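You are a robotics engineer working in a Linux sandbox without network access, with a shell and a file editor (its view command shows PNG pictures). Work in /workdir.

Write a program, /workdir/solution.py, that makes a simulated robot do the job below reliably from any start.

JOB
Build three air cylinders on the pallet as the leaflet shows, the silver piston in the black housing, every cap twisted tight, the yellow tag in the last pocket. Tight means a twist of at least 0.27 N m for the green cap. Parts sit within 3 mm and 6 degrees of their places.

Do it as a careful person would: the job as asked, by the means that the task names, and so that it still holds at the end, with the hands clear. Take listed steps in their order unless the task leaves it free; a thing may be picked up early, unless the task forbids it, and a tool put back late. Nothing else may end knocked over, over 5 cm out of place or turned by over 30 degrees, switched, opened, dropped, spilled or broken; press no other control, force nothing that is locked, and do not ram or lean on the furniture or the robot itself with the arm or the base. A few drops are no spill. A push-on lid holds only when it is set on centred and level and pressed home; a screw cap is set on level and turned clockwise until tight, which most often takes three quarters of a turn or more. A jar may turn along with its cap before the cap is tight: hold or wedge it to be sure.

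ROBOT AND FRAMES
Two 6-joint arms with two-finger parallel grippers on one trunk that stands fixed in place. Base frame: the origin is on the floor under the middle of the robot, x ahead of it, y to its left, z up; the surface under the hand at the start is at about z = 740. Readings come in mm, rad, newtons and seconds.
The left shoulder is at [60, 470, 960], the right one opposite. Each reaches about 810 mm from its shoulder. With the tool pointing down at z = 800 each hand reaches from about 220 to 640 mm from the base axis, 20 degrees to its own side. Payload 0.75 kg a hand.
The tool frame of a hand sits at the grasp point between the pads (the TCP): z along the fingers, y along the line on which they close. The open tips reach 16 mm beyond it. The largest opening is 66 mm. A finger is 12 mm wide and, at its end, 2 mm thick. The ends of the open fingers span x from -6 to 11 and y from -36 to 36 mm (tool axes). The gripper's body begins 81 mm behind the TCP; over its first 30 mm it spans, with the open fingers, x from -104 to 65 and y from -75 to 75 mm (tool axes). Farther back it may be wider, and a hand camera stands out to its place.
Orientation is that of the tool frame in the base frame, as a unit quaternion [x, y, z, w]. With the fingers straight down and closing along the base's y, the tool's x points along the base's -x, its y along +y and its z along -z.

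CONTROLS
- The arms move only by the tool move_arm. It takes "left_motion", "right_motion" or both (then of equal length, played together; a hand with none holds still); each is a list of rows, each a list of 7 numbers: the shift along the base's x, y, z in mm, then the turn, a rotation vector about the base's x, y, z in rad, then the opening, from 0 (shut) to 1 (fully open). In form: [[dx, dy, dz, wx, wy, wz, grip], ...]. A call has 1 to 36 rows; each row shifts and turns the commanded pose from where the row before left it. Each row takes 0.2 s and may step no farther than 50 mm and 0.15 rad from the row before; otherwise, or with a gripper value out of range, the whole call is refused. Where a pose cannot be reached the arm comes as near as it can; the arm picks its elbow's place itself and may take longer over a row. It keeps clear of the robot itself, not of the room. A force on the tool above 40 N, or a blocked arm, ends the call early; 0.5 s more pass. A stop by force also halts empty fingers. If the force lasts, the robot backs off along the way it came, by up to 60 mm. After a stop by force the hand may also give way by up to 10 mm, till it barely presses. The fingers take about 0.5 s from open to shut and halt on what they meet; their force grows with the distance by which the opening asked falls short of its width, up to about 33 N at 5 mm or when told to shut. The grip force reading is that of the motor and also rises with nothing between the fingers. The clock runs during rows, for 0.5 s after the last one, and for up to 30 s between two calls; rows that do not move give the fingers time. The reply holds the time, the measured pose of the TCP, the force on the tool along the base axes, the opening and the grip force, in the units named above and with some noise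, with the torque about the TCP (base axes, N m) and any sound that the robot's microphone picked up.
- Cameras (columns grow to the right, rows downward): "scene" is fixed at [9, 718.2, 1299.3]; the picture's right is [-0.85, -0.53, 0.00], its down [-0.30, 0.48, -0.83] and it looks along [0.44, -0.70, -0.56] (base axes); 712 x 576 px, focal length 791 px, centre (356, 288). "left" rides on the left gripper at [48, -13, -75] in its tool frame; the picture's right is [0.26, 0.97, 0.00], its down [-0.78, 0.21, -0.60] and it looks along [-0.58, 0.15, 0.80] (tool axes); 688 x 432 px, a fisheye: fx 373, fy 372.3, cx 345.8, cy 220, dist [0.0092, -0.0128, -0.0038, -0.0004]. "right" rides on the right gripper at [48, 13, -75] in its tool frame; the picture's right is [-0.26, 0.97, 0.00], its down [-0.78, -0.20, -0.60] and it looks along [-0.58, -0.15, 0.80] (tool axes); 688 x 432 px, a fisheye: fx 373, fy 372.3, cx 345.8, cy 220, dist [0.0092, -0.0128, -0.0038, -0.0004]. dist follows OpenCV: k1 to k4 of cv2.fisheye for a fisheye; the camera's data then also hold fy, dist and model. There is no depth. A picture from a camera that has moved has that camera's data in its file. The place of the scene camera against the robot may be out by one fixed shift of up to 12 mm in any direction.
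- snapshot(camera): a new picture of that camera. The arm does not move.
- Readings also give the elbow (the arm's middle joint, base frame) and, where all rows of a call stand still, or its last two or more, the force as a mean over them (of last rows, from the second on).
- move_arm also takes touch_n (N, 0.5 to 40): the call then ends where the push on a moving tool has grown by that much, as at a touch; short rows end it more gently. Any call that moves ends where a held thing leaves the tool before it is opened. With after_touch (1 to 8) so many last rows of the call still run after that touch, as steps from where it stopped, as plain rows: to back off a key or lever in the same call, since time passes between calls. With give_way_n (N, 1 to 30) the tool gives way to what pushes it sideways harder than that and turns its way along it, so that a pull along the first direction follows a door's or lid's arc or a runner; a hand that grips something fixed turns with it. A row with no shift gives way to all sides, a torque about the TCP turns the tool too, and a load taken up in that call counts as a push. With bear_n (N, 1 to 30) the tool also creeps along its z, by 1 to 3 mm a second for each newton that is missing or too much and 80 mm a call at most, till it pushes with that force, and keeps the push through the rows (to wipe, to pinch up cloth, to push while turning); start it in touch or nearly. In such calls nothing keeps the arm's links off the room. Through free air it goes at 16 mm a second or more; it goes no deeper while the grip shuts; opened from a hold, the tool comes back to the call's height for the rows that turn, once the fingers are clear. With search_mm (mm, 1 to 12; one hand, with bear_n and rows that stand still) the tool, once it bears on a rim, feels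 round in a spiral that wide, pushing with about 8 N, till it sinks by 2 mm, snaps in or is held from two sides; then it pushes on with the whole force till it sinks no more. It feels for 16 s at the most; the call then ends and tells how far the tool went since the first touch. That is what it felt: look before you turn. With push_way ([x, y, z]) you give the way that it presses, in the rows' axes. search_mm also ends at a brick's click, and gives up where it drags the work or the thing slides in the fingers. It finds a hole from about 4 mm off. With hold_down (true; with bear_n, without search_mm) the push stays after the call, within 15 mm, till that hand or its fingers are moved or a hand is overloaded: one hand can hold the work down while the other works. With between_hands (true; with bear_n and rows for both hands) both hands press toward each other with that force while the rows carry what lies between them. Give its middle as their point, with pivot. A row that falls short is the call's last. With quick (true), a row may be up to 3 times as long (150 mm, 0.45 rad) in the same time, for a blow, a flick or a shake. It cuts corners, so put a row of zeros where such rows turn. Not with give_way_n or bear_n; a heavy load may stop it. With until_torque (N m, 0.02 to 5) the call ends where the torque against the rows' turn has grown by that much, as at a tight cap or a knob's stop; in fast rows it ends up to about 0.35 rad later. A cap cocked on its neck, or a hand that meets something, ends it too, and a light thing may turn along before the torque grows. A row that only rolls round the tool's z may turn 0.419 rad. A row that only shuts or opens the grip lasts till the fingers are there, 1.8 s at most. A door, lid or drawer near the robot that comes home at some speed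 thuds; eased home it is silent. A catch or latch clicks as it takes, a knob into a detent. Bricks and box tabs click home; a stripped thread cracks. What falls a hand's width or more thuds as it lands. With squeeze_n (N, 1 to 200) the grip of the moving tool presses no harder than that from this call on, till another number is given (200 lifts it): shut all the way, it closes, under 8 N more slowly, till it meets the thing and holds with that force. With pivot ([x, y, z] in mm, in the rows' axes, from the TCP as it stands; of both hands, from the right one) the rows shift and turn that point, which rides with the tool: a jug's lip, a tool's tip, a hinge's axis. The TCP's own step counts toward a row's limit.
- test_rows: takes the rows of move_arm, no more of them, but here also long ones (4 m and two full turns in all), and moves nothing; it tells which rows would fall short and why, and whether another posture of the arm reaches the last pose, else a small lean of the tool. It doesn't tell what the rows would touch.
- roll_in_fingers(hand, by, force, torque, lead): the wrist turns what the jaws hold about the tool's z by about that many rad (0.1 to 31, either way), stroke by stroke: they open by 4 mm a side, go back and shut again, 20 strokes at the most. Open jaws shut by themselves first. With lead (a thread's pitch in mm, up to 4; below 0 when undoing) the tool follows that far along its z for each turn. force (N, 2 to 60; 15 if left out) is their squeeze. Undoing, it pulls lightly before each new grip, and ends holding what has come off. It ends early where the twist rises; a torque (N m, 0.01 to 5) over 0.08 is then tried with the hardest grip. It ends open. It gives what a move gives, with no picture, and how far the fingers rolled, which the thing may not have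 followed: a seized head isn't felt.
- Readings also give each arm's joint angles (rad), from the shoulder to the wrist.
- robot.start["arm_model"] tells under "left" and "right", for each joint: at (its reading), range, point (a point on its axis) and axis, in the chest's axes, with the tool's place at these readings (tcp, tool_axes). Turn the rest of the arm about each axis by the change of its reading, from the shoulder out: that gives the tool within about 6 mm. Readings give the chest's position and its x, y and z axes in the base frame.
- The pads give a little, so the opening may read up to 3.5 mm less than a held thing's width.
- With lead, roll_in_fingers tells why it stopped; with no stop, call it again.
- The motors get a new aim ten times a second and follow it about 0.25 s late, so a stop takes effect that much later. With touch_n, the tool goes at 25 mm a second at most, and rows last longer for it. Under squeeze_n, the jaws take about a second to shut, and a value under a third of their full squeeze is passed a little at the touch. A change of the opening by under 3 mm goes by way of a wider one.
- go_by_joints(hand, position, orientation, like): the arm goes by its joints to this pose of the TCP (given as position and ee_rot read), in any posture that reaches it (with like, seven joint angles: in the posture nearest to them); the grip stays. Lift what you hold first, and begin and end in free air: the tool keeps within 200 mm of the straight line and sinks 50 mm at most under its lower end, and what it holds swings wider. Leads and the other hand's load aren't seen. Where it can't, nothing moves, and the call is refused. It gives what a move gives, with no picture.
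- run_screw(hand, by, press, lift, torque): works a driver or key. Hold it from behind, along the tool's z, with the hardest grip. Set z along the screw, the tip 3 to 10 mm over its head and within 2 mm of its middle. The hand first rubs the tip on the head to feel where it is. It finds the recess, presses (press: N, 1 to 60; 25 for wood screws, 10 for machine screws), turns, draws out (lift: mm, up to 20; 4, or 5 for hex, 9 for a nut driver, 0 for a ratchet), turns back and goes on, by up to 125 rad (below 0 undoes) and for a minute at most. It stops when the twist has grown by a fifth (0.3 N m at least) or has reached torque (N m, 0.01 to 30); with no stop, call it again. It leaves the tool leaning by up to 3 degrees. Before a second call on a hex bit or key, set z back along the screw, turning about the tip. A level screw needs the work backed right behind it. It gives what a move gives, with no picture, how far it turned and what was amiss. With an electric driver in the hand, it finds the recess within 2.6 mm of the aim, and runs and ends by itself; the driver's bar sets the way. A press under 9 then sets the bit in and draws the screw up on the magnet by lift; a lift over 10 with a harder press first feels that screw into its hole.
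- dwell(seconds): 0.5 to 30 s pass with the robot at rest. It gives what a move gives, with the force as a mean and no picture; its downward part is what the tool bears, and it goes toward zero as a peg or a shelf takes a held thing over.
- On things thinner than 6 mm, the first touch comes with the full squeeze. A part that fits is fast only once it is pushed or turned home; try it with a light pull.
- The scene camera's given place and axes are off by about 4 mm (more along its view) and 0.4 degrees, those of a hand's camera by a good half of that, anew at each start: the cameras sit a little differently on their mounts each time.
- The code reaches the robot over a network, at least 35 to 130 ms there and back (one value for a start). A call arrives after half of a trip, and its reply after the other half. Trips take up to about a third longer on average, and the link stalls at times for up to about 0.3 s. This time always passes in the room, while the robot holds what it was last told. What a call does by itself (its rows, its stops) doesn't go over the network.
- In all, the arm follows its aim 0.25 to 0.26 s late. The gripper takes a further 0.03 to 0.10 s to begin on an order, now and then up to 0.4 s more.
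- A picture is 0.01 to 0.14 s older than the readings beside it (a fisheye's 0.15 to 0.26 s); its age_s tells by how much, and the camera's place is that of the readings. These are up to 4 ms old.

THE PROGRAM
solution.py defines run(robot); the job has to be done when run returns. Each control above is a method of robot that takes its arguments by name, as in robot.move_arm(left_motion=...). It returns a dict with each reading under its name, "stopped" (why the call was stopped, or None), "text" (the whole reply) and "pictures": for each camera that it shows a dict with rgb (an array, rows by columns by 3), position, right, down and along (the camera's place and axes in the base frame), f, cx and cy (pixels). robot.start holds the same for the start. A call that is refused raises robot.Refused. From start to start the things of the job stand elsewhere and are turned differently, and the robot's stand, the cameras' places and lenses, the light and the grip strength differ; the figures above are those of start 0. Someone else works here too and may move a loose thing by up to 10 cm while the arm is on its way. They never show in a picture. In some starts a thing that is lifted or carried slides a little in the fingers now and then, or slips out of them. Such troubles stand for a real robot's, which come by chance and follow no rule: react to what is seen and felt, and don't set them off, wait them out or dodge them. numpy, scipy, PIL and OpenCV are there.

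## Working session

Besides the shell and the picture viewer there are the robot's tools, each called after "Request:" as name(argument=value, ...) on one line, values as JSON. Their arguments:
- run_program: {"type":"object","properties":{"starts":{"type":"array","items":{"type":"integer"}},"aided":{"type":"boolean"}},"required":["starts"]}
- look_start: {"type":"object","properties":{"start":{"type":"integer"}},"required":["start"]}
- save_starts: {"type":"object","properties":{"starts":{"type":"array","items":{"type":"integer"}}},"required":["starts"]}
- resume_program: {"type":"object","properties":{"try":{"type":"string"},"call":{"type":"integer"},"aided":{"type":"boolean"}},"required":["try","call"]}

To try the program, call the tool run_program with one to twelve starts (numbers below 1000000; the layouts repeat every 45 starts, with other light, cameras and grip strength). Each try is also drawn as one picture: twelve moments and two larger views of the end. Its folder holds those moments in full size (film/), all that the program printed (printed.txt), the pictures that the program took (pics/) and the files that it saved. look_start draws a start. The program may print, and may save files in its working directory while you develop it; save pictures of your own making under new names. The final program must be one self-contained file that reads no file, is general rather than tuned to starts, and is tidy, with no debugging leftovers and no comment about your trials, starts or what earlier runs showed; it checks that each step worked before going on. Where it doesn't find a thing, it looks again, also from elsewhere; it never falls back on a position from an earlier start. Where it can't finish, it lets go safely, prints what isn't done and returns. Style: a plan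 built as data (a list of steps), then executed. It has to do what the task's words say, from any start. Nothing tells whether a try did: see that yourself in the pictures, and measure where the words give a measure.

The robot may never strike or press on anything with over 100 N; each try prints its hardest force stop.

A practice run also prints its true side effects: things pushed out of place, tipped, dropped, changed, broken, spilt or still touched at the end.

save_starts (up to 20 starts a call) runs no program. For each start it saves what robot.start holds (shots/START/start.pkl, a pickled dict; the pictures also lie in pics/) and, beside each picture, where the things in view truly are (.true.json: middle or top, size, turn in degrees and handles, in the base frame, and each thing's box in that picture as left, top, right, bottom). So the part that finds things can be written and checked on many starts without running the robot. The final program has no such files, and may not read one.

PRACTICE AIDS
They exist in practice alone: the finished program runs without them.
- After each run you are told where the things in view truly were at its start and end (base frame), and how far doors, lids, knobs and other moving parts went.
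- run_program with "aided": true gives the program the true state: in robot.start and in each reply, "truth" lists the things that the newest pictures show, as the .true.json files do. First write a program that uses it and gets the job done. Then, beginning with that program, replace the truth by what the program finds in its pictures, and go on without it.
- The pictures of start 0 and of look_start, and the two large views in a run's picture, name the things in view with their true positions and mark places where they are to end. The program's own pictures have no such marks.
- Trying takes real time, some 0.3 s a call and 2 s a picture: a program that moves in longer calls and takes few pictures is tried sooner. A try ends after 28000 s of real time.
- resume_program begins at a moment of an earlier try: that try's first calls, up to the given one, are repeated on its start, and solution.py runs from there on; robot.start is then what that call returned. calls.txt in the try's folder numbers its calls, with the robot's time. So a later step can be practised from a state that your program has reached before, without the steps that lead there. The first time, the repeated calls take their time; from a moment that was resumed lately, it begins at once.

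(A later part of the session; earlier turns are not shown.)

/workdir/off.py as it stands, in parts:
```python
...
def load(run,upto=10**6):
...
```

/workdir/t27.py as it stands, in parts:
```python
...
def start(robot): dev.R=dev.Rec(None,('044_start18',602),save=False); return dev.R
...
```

Request:
run_program(starts=[18,13,34,0,1,4,5,6,7,9,11,12], aided=true)

```text
start 18: the program ran to its end; ended at 960 s after 637 calls; force stops 0; side effects: none; picture: runs/045_start18/film.png
truly, at the start (base frame, mm): assembly pallet middle [430.0, -90.0, 757.0], turned -90.0 degrees; red housing middle [324.0, -71.0, 752.0], turned -172.0 degrees; black piston middle [245.0, -231.0, 764.0], turned -95.0 degrees; bronze spring middle [558.0, -282.0, 748.0], turned -38.0 degrees; black housing middle [267.0, -145.0, 752.0], turned -109.0 degrees; silver piston middle [279.0, -242.0, 764.0], turned 74.0 degrees; bronze spring middle [527.0, -15.0, 748.0], turned -152.0 degrees; silver housing middle [263.0, -16.0, 752.0], turned -90.0 degrees; black piston middle [519.0, -111.0, 750.0], turned -83.0 degrees; bronze spring middle [393.0, -314.0, 748.0], turned -150.0 degrees; yellow data tag middle [236.0, 83.0, 749.0], turned -114.0 degrees; green cap middle [362.0, 119.0, 765.0], turned -103.0 degrees; green cap middle [432.0, 102.0, 765.0], turned -103.0 degrees; green cap middle [502.0, 85.0, 765.0], turned -103.0 degrees; cap holder middle [432.0, 102.0, 752.0], turned -103.0 degrees; piston holder middle [375.0, -241.0, 750.0], turned -95.0 degrees
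truly, at the end (base frame, mm): assembly pallet middle [428.0, -93.0, 757.0], turned -91.0 degrees; red housing middle [464.0, -33.0, 783.0], turned 112.0 degrees; black housing middle [461.0, -152.0, 783.0], turned -112.0 degrees; silver housing middle [391.0, -151.0, 783.0], turned -99.0 degrees; yellow data tag middle [394.0, -31.0, 780.0], turned -120.0 degrees; green cap middle [464.0, -33.0, 796.0], turned 113.0 degrees; green cap middle [461.0, -152.0, 796.0], turned -140.0 degrees; green cap middle [391.0, -151.0, 796.0], turned 147.0 degrees; piston holder middle [375.0, -241.0, 750.0], turned -95.0 degrees; red t-shirt middle [483.0, 268.0, 764.0]; cap holder middle [432.0, 102.0, 752.0], turned -103.0 degrees
fit the yellow tag (front left pocket): no yellow tag could be taken where one had been seen

start 13: the program ran to its end; ended at 1266 s after 845 calls; force stops 0; side effects: none; picture: runs/045_start13/film.png
truly, at the start (base frame, mm): assembly pallet middle [458.0, -65.0, 757.0], turned -91.0 degrees; red housing middle [310.0, -33.0, 752.0], turned -87.0 degrees; black piston middle [411.0, -259.0, 750.0], turned 67.0 degrees; bronze spring middle [553.0, -33.0, 748.0], turned -55.0 degrees; black housing middle [242.0, -41.0, 752.0], turned -5.0 degrees; silver piston middle [365.0, -157.0, 750.0], turned -135.0 degrees; bronze spring middle [475.0, -249.0, 748.0], turned 25.0 degrees; silver housing middle [298.0, 46.0, 752.0], turned 102.0 degrees; black piston middle [312.0, -195.0, 764.0], turned -90.0 degrees; bronze spring middle [342.0, -233.0, 748.0], turned 149.0 degrees; yellow data tag middle [287.0, 180.0, 749.0], turned -86.0 degrees; green cap middle [409.0, 72.0, 765.0], turned -92.0 degrees; green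 cap middle [481.0, 69.0, 765.0], turned -92.0 degrees; green cap middle [553.0, 66.0, 765.0], turned -92.0 degrees; piston holder middle [390.0, -195.0, 750.0], turned -90.0 degrees; cap holder middle [481.0, 69.0, 752.0], turned -92.0 degrees
truly, at the end (base frame, mm): assembly pallet middle [457.0, -65.0, 757.0], turned -91.0 degrees; red housing middle [493.0, -7.0, 783.0], turned -158.0 degrees; black piston middle [493.0, -7.0, 784.0], turned -131.0 degrees; bronze spring middle [421.0, -121.0, 786.0], turned -42.0 degrees; black housing middle [491.0, -125.0, 783.0], turned 100.0 degrees; bronze spring middle [491.0, -7.0, 786.0], turned -20.0 degrees; silver housing middle [421.0, -123.0, 783.0], turned -65.0 degrees; black piston middle [421.0, -123.0, 784.0], turned -102.0 degrees; yellow data tag middle [422.0, -4.0, 780.0], turned 19.0 degrees; green cap middle [493.0, -7.0, 796.0], turned 70.0 degrees; green cap middle [491.0, -125.0, 796.0], turned -156.0 degrees; green cap middle [421.0, -123.0, 796.0], turned -98.0 degrees; red t-shirt middle [483.0, 318.0, 764.0]; piston holder middle [390.0, -195.0, 750.0], turned -90.0 degrees
the cap turns but does not take; trying again
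the cap turns but does not take; trying again
the cap turns but does not take; trying again

start 34: the program ran to its end; ended at 1077 s after 696 calls; force stops 0; side effects: none; picture: runs/045_start34/film.png
truly, at the start (base frame, mm): assembly pallet middle [435.0, 25.0, 757.0], turned -96.0 degrees; red housing middle [277.0, -11.0, 752.0], turned -105.0 degrees; black piston middle [329.0, -163.0, 764.0], turned -74.0 degrees; bronze spring middle [506.0, -105.0, 748.0], turned 90.0 degrees; black housing middle [282.0, -76.0, 752.0], turned 90.0 degrees; silver piston middle [537.0, -8.0, 750.0], turned 161.0 degrees; bronze spring middle [558.0, -39.0, 748.0], turned -112.0 degrees; silver housing middle [307.0, 79.0, 752.0], turned 173.0 degrees; black piston middle [533.0, -226.0, 744.0], turned 160.0 degrees; bronze spring middle [547.0, 138.0, 748.0], turned 60.0 degrees; yellow data tag middle [239.0, 79.0, 749.0], turned -87.0 degrees; green cap middle [334.0, 174.0, 765.0], turned -82.0 degrees; green cap middle [405.0, 184.0, 765.0], turned -82.0 degrees; green cap middle [477.0, 194.0, 765.0], turned -82.0 degrees; cap holder middle [405.0, 184.0, 752.0], turned -82.0 degrees; piston holder middle [389.0, -153.0, 750.0], turned -93.0 degrees
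truly, at the end (base frame, mm): assembly pallet middle [435.0, 26.0, 757.0], turned -97.0 degrees; red housing middle [478.0, 81.0, 783.0], turned -89.0 degrees; black piston middle [479.0, 81.0, 784.0], turned -77.0 degrees; bronze spring middle [463.0, -38.0, 786.0], turned 105.0 degrees; black housing middle [463.0, -37.0, 783.0], turned 149.0 degrees; silver piston middle [463.0, -38.0, 784.0], turned 137.0 degrees; bronze spring middle [392.0, -28.0, 786.0], turned -52.0 degrees; silver housing middle [393.0, -28.0, 783.0], turned 171.0 degrees; black piston middle [392.0, -28.0, 784.0], turned -42.0 degrees; yellow data tag middle [407.0, 88.0, 780.0], turned -87.0 degrees; green cap middle [463.0, -37.0, 796.0], turned 149.0 degrees; green cap middle [478.0, 81.0, 796.0], turned 68.0 degrees; green cap middle [393.0, -28.0, 796.0], turned 172.0 degrees; red t-shirt middle [483.0, 368.0, 764.0]; cap holder middle [405.0, 185.0, 752.0], turned -81.0 degrees; piston holder middle [389.0, -153.0, 750.0], turned -93.0 degrees
fit the black piston (front right pocket): no black piston could be taken where one had been seen

start 0: the program ran to its end; ended at 1152 s after 747 calls; force stops 1, the hardest at 40 N; side effects: none; picture: runs/045_start0/film.png
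truly, at the start (base frame, mm): assembly pallet middle [409.0, 147.0, 757.0], turned -174.0 degrees; red housing middle [250.0, 102.0, 752.0], turned -1.0 degrees; black piston middle [398.0, -125.0, 744.0], turned -157.0 degrees; bronze spring middle [274.0, -1.0, 748.0], turned 20.0 degrees; black housing middle [208.0, 31.0, 752.0], turned -128.0 degrees; silver piston middle [364.0, -82.0, 764.0], turned -18.0 degrees; bronze spring middle [276.0, 161.0, 748.0], turned 18.0 degrees; silver housing middle [481.0, 17.0, 752.0], turned -8.0 degrees; black piston middle [245.0, 205.0, 750.0], turned -169.0 degrees; bronze spring middle [334.0, 22.0, 748.0], turned -30.0 degrees; yellow data tag middle [235.0, 280.0, 749.0], turned -121.0 degrees; green cap middle [353.0, 301.0, 765.0], turned -98.0 degrees; green cap middle [424.0, 290.0, 765.0], turned -98.0 degrees; green cap middle [496.0, 280.0, 765.0], turned -98.0 degrees; piston holder middle [310.0, -60.0, 750.0], turned -91.0 degrees; cap holder middle [424.0, 290.0, 752.0], turned -98.0 degrees
truly, at the end (base frame, mm): assembly pallet middle [408.0, 147.0, 757.0], turned -174.0 degrees; red housing middle [470.0, 118.0, 783.0], turned 59.0 degrees; black piston middle [345.0, 176.0, 784.0], turned -113.0 degrees; black housing middle [352.0, 105.0, 783.0], turned -129.0 degrees; silver piston middle [352.0, 105.0, 784.0], turned 29.0 degrees; bronze spring middle [345.0, 177.0, 786.0], turned 17.0 degrees; silver housing middle [346.0, 176.0, 783.0], turned 99.0 degrees; bronze spring middle [351.0, 105.0, 786.0], turned -25.0 degrees; yellow data tag middle [462.0, 187.0, 780.0], turned -122.0 degrees; green cap middle [346.0, 176.0, 796.0], turned -5.0 degrees; green cap middle [470.0, 118.0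, 796.0], turned -60.0 degrees; green cap middle [352.0, 105.0, 796.0], turned -131.0 degrees; red t-shirt middle [433.0, 468.0, 764.0]; cap holder middle [424.0, 290.0, 752.0], turned -98.0 degrees; white breadboard middle [510.0, -573.0, 746.0], turned -90.0 degrees; piston holder middle [310.0, -60.0, 750.0], turned -91.0 degrees
fit the black piston (front right pocket): no black piston could be taken where one had been seen
fit the black piston (front right pocket): no black piston could be taken where one had been seen
the cap turns but does not take; trying again

start 1: the program ran to its end; ended at 1496 s after 975 calls; force stops 0; side effects: none; picture: runs/045_start1/film.png
truly, at the start (base frame, mm): assembly pallet middle [416.0, -98.0, 757.0], turned -89.0 degrees; red housing middle [306.0, -75.0, 752.0], turned -101.0 degrees; black piston middle [449.0, -309.0, 747.0], turned -158.0 degrees; bronze spring middle [573.0, -164.0, 748.0], turned -54.0 degrees; black housing middle [296.0, -149.0, 752.0], turned -62.0 degrees; silver piston middle [574.0, -229.0, 750.0], turned -107.0 degrees; bronze spring middle [494.0, -205.0, 747.0], turned 14.0 degrees; silver housing middle [532.0, -75.0, 752.0], turned -64.0 degrees; black piston middle [302.0, -13.0, 750.0], turned 55.0 degrees; bronze spring middle [357.0, -302.0, 748.0], turned -97.0 degrees; yellow data tag middle [250.0, 67.0, 749.0], turned -61.0 degrees; green cap middle [386.0, 121.0, 765.0], turned -121.0 degrees; green cap middle [447.0, 84.0, 765.0], turned -121.0 degrees; green cap middle [509.0, 48.0, 765.0], turned -121.0 degrees; cap holder middle [447.0, 84.0, 752.0], turned -121.0 degrees; piston holder middle [392.0, -260.0, 750.0], turned -82.0 degrees
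truly, at the end (base frame, mm): assembly pallet middle [416.0, -101.0, 757.0], turned -89.0 degrees; red housing middle [450.0, -40.0, 783.0], turned 65.0 degrees; black housing middle [452.0, -159.0, 783.0], turned 42.0 degrees; silver housing middle [381.0, -160.0, 783.0], turned 38.0 degrees; yellow data tag middle [380.0, -41.0, 780.0], turned -61.0 degrees; green cap middle [452.0, -159.0, 796.0], turned -9.0 degrees; green cap middle [450.0, -40.0, 796.0], turned -173.0 degrees; green cap middle [381.0, -160.0, 796.0], turned 139.0 degrees; piston holder middle [392.0, -260.0, 750.0], turned -82.0 degrees; red t-shirt middle [483.0, 268.0, 764.0]; cap holder middle [446.0, 85.0, 752.0], turned -121.0 degrees
fit the silver piston (back right pocket): no silver piston could be taken where one had been seen
fit the silver piston (back right pocket): no silver piston could be taken where one had been seen
fit the spring (front right pocket): the spring is no longer under the hand
fit the spring (front right pocket): no spring could be taken where one had been seen
the cap turns but does not take; trying again
the cap turns but does not take; trying again
the cap turns but does not take; trying again
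the cap turns but does not take; trying again

start 4: the program ran to its end; ended at 1090 s after 687 calls; force stops 0; side effects: none; picture: runs/045_start4/film.png
truly, at the start (base frame, mm): assembly pallet middle [407.0, 161.0, 757.0], turned -80.0 degrees; red housing middle [215.0, 119.0, 752.0], turned -78.0 degrees; black piston middle [210.0, 5.0, 764.0], turned -90.0 degrees; bronze spring middle [380.0, -39.0, 748.0], turned -32.0 degrees; black housing middle [288.0, 102.0, 752.0], turned 83.0 degrees; silver piston middle [473.0, -59.0, 746.0], turned 173.0 degrees; bronze spring middle [270.0, 225.0, 748.0], turned -178.0 degrees; silver housing middle [221.0, 225.0, 752.0], turned -97.0 degrees; black piston middle [296.0, -53.0, 747.0], turned -14.0 degrees; bronze spring middle [516.0, -25.0, 748.0], turned 105.0 degrees; yellow data tag middle [230.0, 352.0, 749.0], turned -104.0 degrees; green cap middle [308.0, 314.0, 765.0], turned -77.0 degrees; green cap middle [378.0, 330.0, 765.0], turned -77.0 degrees; green cap middle [448.0, 346.0, 765.0], turned -77.0 degrees; piston holder middle [340.0, 5.0, 750.0], turned -90.0 degrees; cap holder middle [378.0, 330.0, 752.0], turned -77.0 degrees
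truly, at the end (base frame, mm): assembly pallet middle [406.0, 160.0, 757.0], turned -80.0 degrees; red housing middle [430.0, 225.0, 783.0], turned -79.0 degrees; black piston middle [431.0, 224.0, 784.0], turned -92.0 degrees; black housing middle [451.0, 108.0, 783.0], turned 99.0 degrees; silver housing middle [383.0, 95.0, 783.0], turned -97.0 degrees; yellow data tag middle [361.0, 212.0, 780.0], turned -105.0 degrees; green cap middle [383.0, 95.0, 796.0], turned -165.0 degrees; green cap middle [430.0, 225.0, 796.0], turned -78.0 degrees; green cap middle [451.0, 108.0, 796.0], turned 97.0 degrees; cap holder middle [378.0, 330.0, 752.0], turned -77.0 degrees; red t-shirt middle [433.0, 518.0, 764.0]; white breadboard middle [510.0, -523.0, 746.0], turned -90.0 degrees
fit the silver piston (back right pocket): no silver piston could be taken where one had been seen

start 5: the program ran to its end; ended at 1053 s after 666 calls; force stops 0; side effects: none; picture: runs/045_start5/film.png
truly, at the start (base frame, mm): assembly pallet middle [451.0, 12.0, 757.0], turned -97.0 degrees; red housing middle [280.0, 43.0, 752.0], turned 14.0 degrees; black piston middle [476.0, -108.0, 750.0], turned -14.0 degrees; bronze spring middle [393.0, -85.0, 747.0], turned -179.0 degrees; black housing middle [296.0, -64.0, 752.0], turned 134.0 degrees; silver piston middle [412.0, -216.0, 746.0], turned 174.0 degrees; bronze spring middle [321.0, -202.0, 748.0], turned 80.0 degrees; silver housing middle [333.0, 104.0, 752.0], turned -88.0 degrees; black piston middle [377.0, -191.0, 750.0], turned -89.0 degrees; bronze spring middle [551.0, -111.0, 748.0], turned 169.0 degrees; yellow data tag middle [580.0, 81.0, 749.0], turned 76.0 degrees; green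 cap middle [345.0, 204.0, 765.0], turned -88.0 degrees; green cap middle [417.0, 207.0, 765.0], turned -88.0 degrees; green cap middle [489.0, 209.0, 765.0], turned -88.0 degrees; cap holder middle [417.0, 207.0, 752.0], turned -88.0 degrees; piston holder middle [390.0, -145.0, 750.0], turned -90.0 degrees
truly, at the end (base frame, mm): assembly pallet middle [452.0, 13.0, 757.0], turned -97.0 degrees; red housing middle [494.0, 68.0, 783.0], turned -1.0 degrees; black housing middle [480.0, -49.0, 783.0], turned -180.0 degrees; silver housing middle [409.0, -42.0, 783.0], turned -75.0 degrees; bronze spring middle [480.0, -50.0, 786.0], turned -174.0 degrees; yellow data tag middle [424.0, 77.0, 780.0], turned -163.0 degrees; green cap middle [409.0, -42.0, 796.0], turned 167.0 degrees; green cap middle [494.0, 68.0, 796.0], turned 98.0 degrees; green cap middle [480.0, -49.0, 796.0], turned 59.0 degrees; red t-shirt middle [483.0, 368.0, 764.0]; cap holder middle [417.0, 207.0, 752.0], turned -88.0 degrees; piston holder middle [390.0, -145.0, 750.0], turned -90.0 degrees

start 6: the program ran to its end; ended at 1206 s after 818 calls; force stops 0; side effects: none; picture: runs/045_start6/film.png
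truly, at the start (base frame, mm): assembly pallet middle [474.0, -2.0, 757.0], turned 141.0 degrees; red housing middle [302.0, 65.0, 752.0], turned 179.0 degrees; black piston middle [297.0, -190.0, 764.0], turned -13.0 degrees; bronze spring middle [566.0, -133.0, 748.0], turned -162.0 degrees; black housing middle [291.0, -64.0, 752.0], turned -1.0 degrees; silver piston middle [386.0, -205.0, 750.0], turned 31.0 degrees; bronze spring middle [544.0, 124.0, 748.0], turned 14.0 degrees; silver housing middle [412.0, 250.0, 752.0], turned -12.0 degrees; black piston middle [478.0, -187.0, 764.0], turned 116.0 degrees; bronze spring middle [370.0, -168.0, 762.0], turned -128.0 degrees; yellow data tag middle [330.0, 245.0, 749.0], turned -114.0 degrees; green cap middle [328.0, 159.0, 765.0], turned -91.0 degrees; green cap middle [400.0, 158.0, 765.0], turned -91.0 degrees; green cap middle [472.0, 156.0, 765.0], turned -91.0 degrees; cap holder middle [400.0, 158.0, 752.0], turned -91.0 degrees; piston holder middle [389.0, -172.0, 750.0], turned -90.0 degrees
truly, at the end (base frame, mm): assembly pallet middle [475.0, -3.0, 757.0], turned 140.0 degrees; red housing middle [499.0, -67.0, 783.0], turned -139.0 degrees; yellow data tag middle [544.0, -15.0, 780.0], turned 172.0 degrees; green cap middle [499.0, -67.0, 796.0], turned -176.0 degrees; red t-shirt middle [483.0, 368.0, 764.0]; piston holder middle [389.0, -172.0, 750.0], turned -90.0 degrees; cap holder middle [400.0, 158.0, 752.0], turned -91.0 degrees
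the cap turns but does not take; trying again
the cap turns but does not take; trying again
the cap turns but does not take; trying again

start 7: the program ran to its end; ended at 1076 s after 695 calls; force stops 0; side effects: none; picture: runs/045_start7/film.png
truly, at the start (base frame, mm): assembly pallet middle [430.0, 7.0, 757.0], turned -93.0 degrees; red housing middle [550.0, -28.0, 752.0], turned 53.0 degrees; black piston middle [331.0, 19.0, 750.0], turned -12.0 degrees; bronze spring middle [332.0, 101.0, 748.0], turned -93.0 degrees; black housing middle [266.0, 63.0, 752.0], turned 64.0 degrees; silver piston middle [423.0, -202.0, 750.0], turned 155.0 degrees; bronze spring middle [565.0, -104.0, 748.0], turned 56.0 degrees; silver housing middle [248.0, -24.0, 752.0], turned -82.0 degrees; black piston middle [289.0, -190.0, 750.0], turned 12.0 degrees; bronze spring middle [334.0, -136.0, 762.0], turned 3.0 degrees; yellow data tag middle [565.0, 70.0, 749.0], turned 120.0 degrees; green cap middle [313.0, 160.0, 765.0], turned -76.0 degrees; green cap middle [383.0, 178.0, 765.0], turned -76.0 degrees; green cap middle [453.0, 195.0, 765.0], turned -76.0 degrees; piston holder middle [390.0, -145.0, 750.0], turned -90.0 degrees; cap holder middle [383.0, 178.0, 752.0], turned -76.0 degrees
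truly, at the end (base frame, mm): assembly pallet middle [429.0, 6.0, 757.0], turned -93.0 degrees; red housing middle [468.0, 64.0, 783.0], turned 68.0 degrees; black housing middle [462.0, -54.0, 783.0], turned 95.0 degrees; silver housing middle [391.0, -52.0, 783.0], turned -84.0 degrees; black piston middle [390.0, -53.0, 784.0], turned 11.0 degrees; bronze spring middle [390.0, -53.0, 786.0], turned 31.0 degrees; yellow data tag middle [396.0, 67.0, 780.0], turned 123.0 degrees; green cap middle [391.0, -52.0, 796.0], turned 35.0 degrees; green cap middle [468.0, 64.0, 796.0], turned -172.0 degrees; red t-shirt middle [483.0, 368.0, 764.0]; cap holder middle [383.0, 178.0, 752.0], turned -76.0 degrees; piston holder middle [390.0, -145.0, 750.0], turned -90.0 degrees
the cap turns but does not take; trying again
fit the yellow tag (front left pocket): the yellow tag is no longer under the hand
fit the yellow tag (front left pocket): no yellow tag could be taken where one had been seen

start 9: the program ran to its end; ended at 1133 s after 743 calls; force stops 0; side effects: none; picture: runs/045_start9/film.png
truly, at the start (base frame, mm): assembly pallet middle [503.0, 27.0, 757.0], turned -94.0 degrees; red housing middle [370.0, 48.0, 752.0], turned 30.0 degrees; black piston middle [515.0, -168.0, 764.0], turned -118.0 degrees; bronze spring middle [342.0, 174.0, 748.0], turned 171.0 degrees; black housing middle [308.0, -67.0, 752.0], turned 83.0 degrees; silver piston middle [371.0, -187.0, 750.0], turned -127.0 degrees; bronze spring middle [550.0, -151.0, 762.0], turned -177.0 degrees; silver housing middle [287.0, 100.0, 752.0], turned -74.0 degrees; black piston middle [424.0, -213.0, 750.0], turned 8.0 degrees; bronze spring middle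 [569.0, -95.0, 748.0], turned 119.0 degrees; yellow data tag middle [281.0, 201.0, 749.0], turned -109.0 degrees; green cap middle [431.0, 183.0, 765.0], turned -90.0 degrees; green cap middle [503.0, 182.0, 765.0], turned -90.0 degrees; green cap middle [575.0, 182.0, 765.0], turned -90.0 degrees; piston holder middle [440.0, -145.0, 750.0], turned -90.0 degrees; cap holder middle [503.0, 182.0, 752.0], turned -90.0 degrees
truly, at the end (base frame, mm): assembly pallet middle [503.0, 26.0, 757.0], turned -94.0 degrees; red housing middle [543.0, 83.0, 783.0], turned -30.0 degrees; black piston middle [542.0, 83.0, 784.0], turned -179.0 degrees; bronze spring middle [543.0, 83.0, 786.0], turned -94.0 degrees; black housing middle [534.0, -35.0, 783.0], turned 127.0 degrees; silver housing middle [465.0, -30.0, 783.0], turned -44.0 degrees; yellow data tag middle [472.0, 89.0, 780.0], turned 102.0 degrees; green cap middle [534.0, -35.0, 796.0], turned -6.0 degrees; green cap middle [465.0, -30.0, 796.0], turned 93.0 degrees; green cap middle [543.0, 83.0, 796.0], turned -150.0 degrees; red t-shirt middle [533.0, 368.0, 764.0]; piston holder middle [440.0, -145.0, 750.0], turned -90.0 degrees; cap holder middle [503.0, 182.0, 752.0], turned -90.0 degrees
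fit the silver piston (back right pocket): the silver piston is no longer under the hand
fit the silver piston (back right pocket): no silver piston could be taken where one had been seen
the cap turns but does not take; trying again

start 11: the program ran to its end; ended at 1020 s after 674 calls; force stops 0; side effects: none; picture: runs/045_start11/film.png
truly, at the start (base frame, mm): assembly pallet middle [430.0, 10.0, 757.0], turned -90.0 degrees; red housing middle [329.0, -8.0, 752.0], turned 13.0 degrees; black piston middle [387.0, -200.0, 750.0], turned 124.0 degrees; bronze spring middle [541.0, 112.0, 748.0], turned 105.0 degrees; black housing middle [229.0, -65.0, 752.0], turned -88.0 degrees; silver piston middle [456.0, -130.0, 764.0], turned 48.0 degrees; bronze spring middle [562.0, -35.0, 748.0], turned 103.0 degrees; silver housing middle [265.0, 58.0, 752.0], turned -74.0 degrees; black piston middle [525.0, -48.0, 750.0], turned -96.0 degrees; bronze spring middle [306.0, 112.0, 748.0], turned 174.0 degrees; yellow data tag middle [253.0, 171.0, 749.0], turned -92.0 degrees; green cap middle [329.0, 176.0, 765.0], turned -86.0 degrees; green cap middle [401.0, 181.0, 765.0], turned -86.0 degrees; green cap middle [473.0, 187.0, 765.0], turned -86.0 degrees; cap holder middle [401.0, 181.0, 752.0], turned -86.0 degrees; red t-shirt middle [483.0, 368.0, 764.0]
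truly, at the end (base frame, mm): assembly pallet middle [429.0, 9.0, 757.0], turned -90.0 degrees; red housing middle [464.0, 70.0, 783.0], turned 56.0 degrees; black piston middle [465.0, 70.0, 784.0], turned -91.0 degrees; black housing middle [464.0, -50.0, 783.0], turned 80.0 degrees; bronze spring middle [393.0, -51.0, 786.0], turned 178.0 degrees; silver housing middle [395.0, -49.0, 783.0], turned -137.0 degrees; black piston middle [394.0, -49.0, 784.0], turned -67.0 degrees; yellow data tag middle [395.0, 68.0, 780.0], turned -77.0 degrees; green cap middle [464.0, -50.0, 796.0], turned -177.0 degrees; green cap middle [395.0, -49.0, 796.0], turned 104.0 degrees; green cap middle [464.0, 70.0, 796.0], turned 56.0 degrees; red t-shirt middle [483.0, 368.0, 764.0]; cap holder middle [401.0, 181.0, 752.0], turned -86.0 degrees; piston holder middle [406.0, -139.0, 750.0], turned -92.0 degrees
fit the green cap (back right pocket): no green cap could be taken where one had been seen
the cap turns but does not take; trying again

start 12: the program ran to its end; ended at 1095 s after 724 calls; force stops 0; side effects: none; picture: runs/045_start12/film.png
truly, at the start (base frame, mm): assembly pallet middle [436.0, -93.0, 757.0], turned -93.0 degrees; red housing middle [324.0, -104.0, 752.0], turned -72.0 degrees; black piston middle [454.0, -300.0, 750.0], turned -50.0 degrees; bronze spring middle [536.0, -35.0, 748.0], turned -163.0 degrees; black housing middle [246.0, -161.0, 752.0], turned -84.0 degrees; silver piston middle [309.0, -176.0, 750.0], turned 2.0 degrees; bronze spring middle [550.0, -181.0, 748.0], turned -10.0 degrees; silver housing middle [259.0, -96.0, 752.0], turned -102.0 degrees; black piston middle [336.0, -41.0, 750.0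], turned -165.0 degrees; bronze spring middle [536.0, -78.0, 748.0], turned 35.0 degrees; yellow data tag middle [292.0, 33.0, 749.0], turned -82.0 degrees; green cap middle [369.0, 48.0, 765.0], turned -81.0 degrees; green cap middle [440.0, 60.0, 765.0], turned -81.0 degrees; green cap middle [511.0, 71.0, 765.0], turned -81.0 degrees; cap holder middle [440.0, 60.0, 752.0], turned -81.0 degrees; piston holder middle [390.0, -245.0, 750.0], turned -90.0 degrees
truly, at the end (base frame, mm): assembly pallet middle [434.0, -95.0, 757.0], turned -94.0 degrees; red housing middle [472.0, -38.0, 783.0], turned 113.0 degrees; black housing middle [466.0, -155.0, 783.0], turned 3.0 degrees; silver housing middle [395.0, -152.0, 783.0], turned -100.0 degrees; yellow data tag middle [403.0, -32.0, 780.0], turned -80.0 degrees; green cap middle [466.0, -155.0, 796.0], turned 119.0 degrees; green cap middle [395.0, -152.0, 796.0], turned 139.0 degrees; piston holder middle [390.0, -245.0, 750.0], turned -90.0 degrees; red t-shirt middle [483.0, 268.0, 764.0]
fit the silver piston (back right pocket): no silver piston could be taken where one had been seen
fit the spring (front right pocket): the spring is no longer under the hand
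fit the spring (front right pocket): no spring could be taken where one had been seen
the cap turns but does not take; trying again
```

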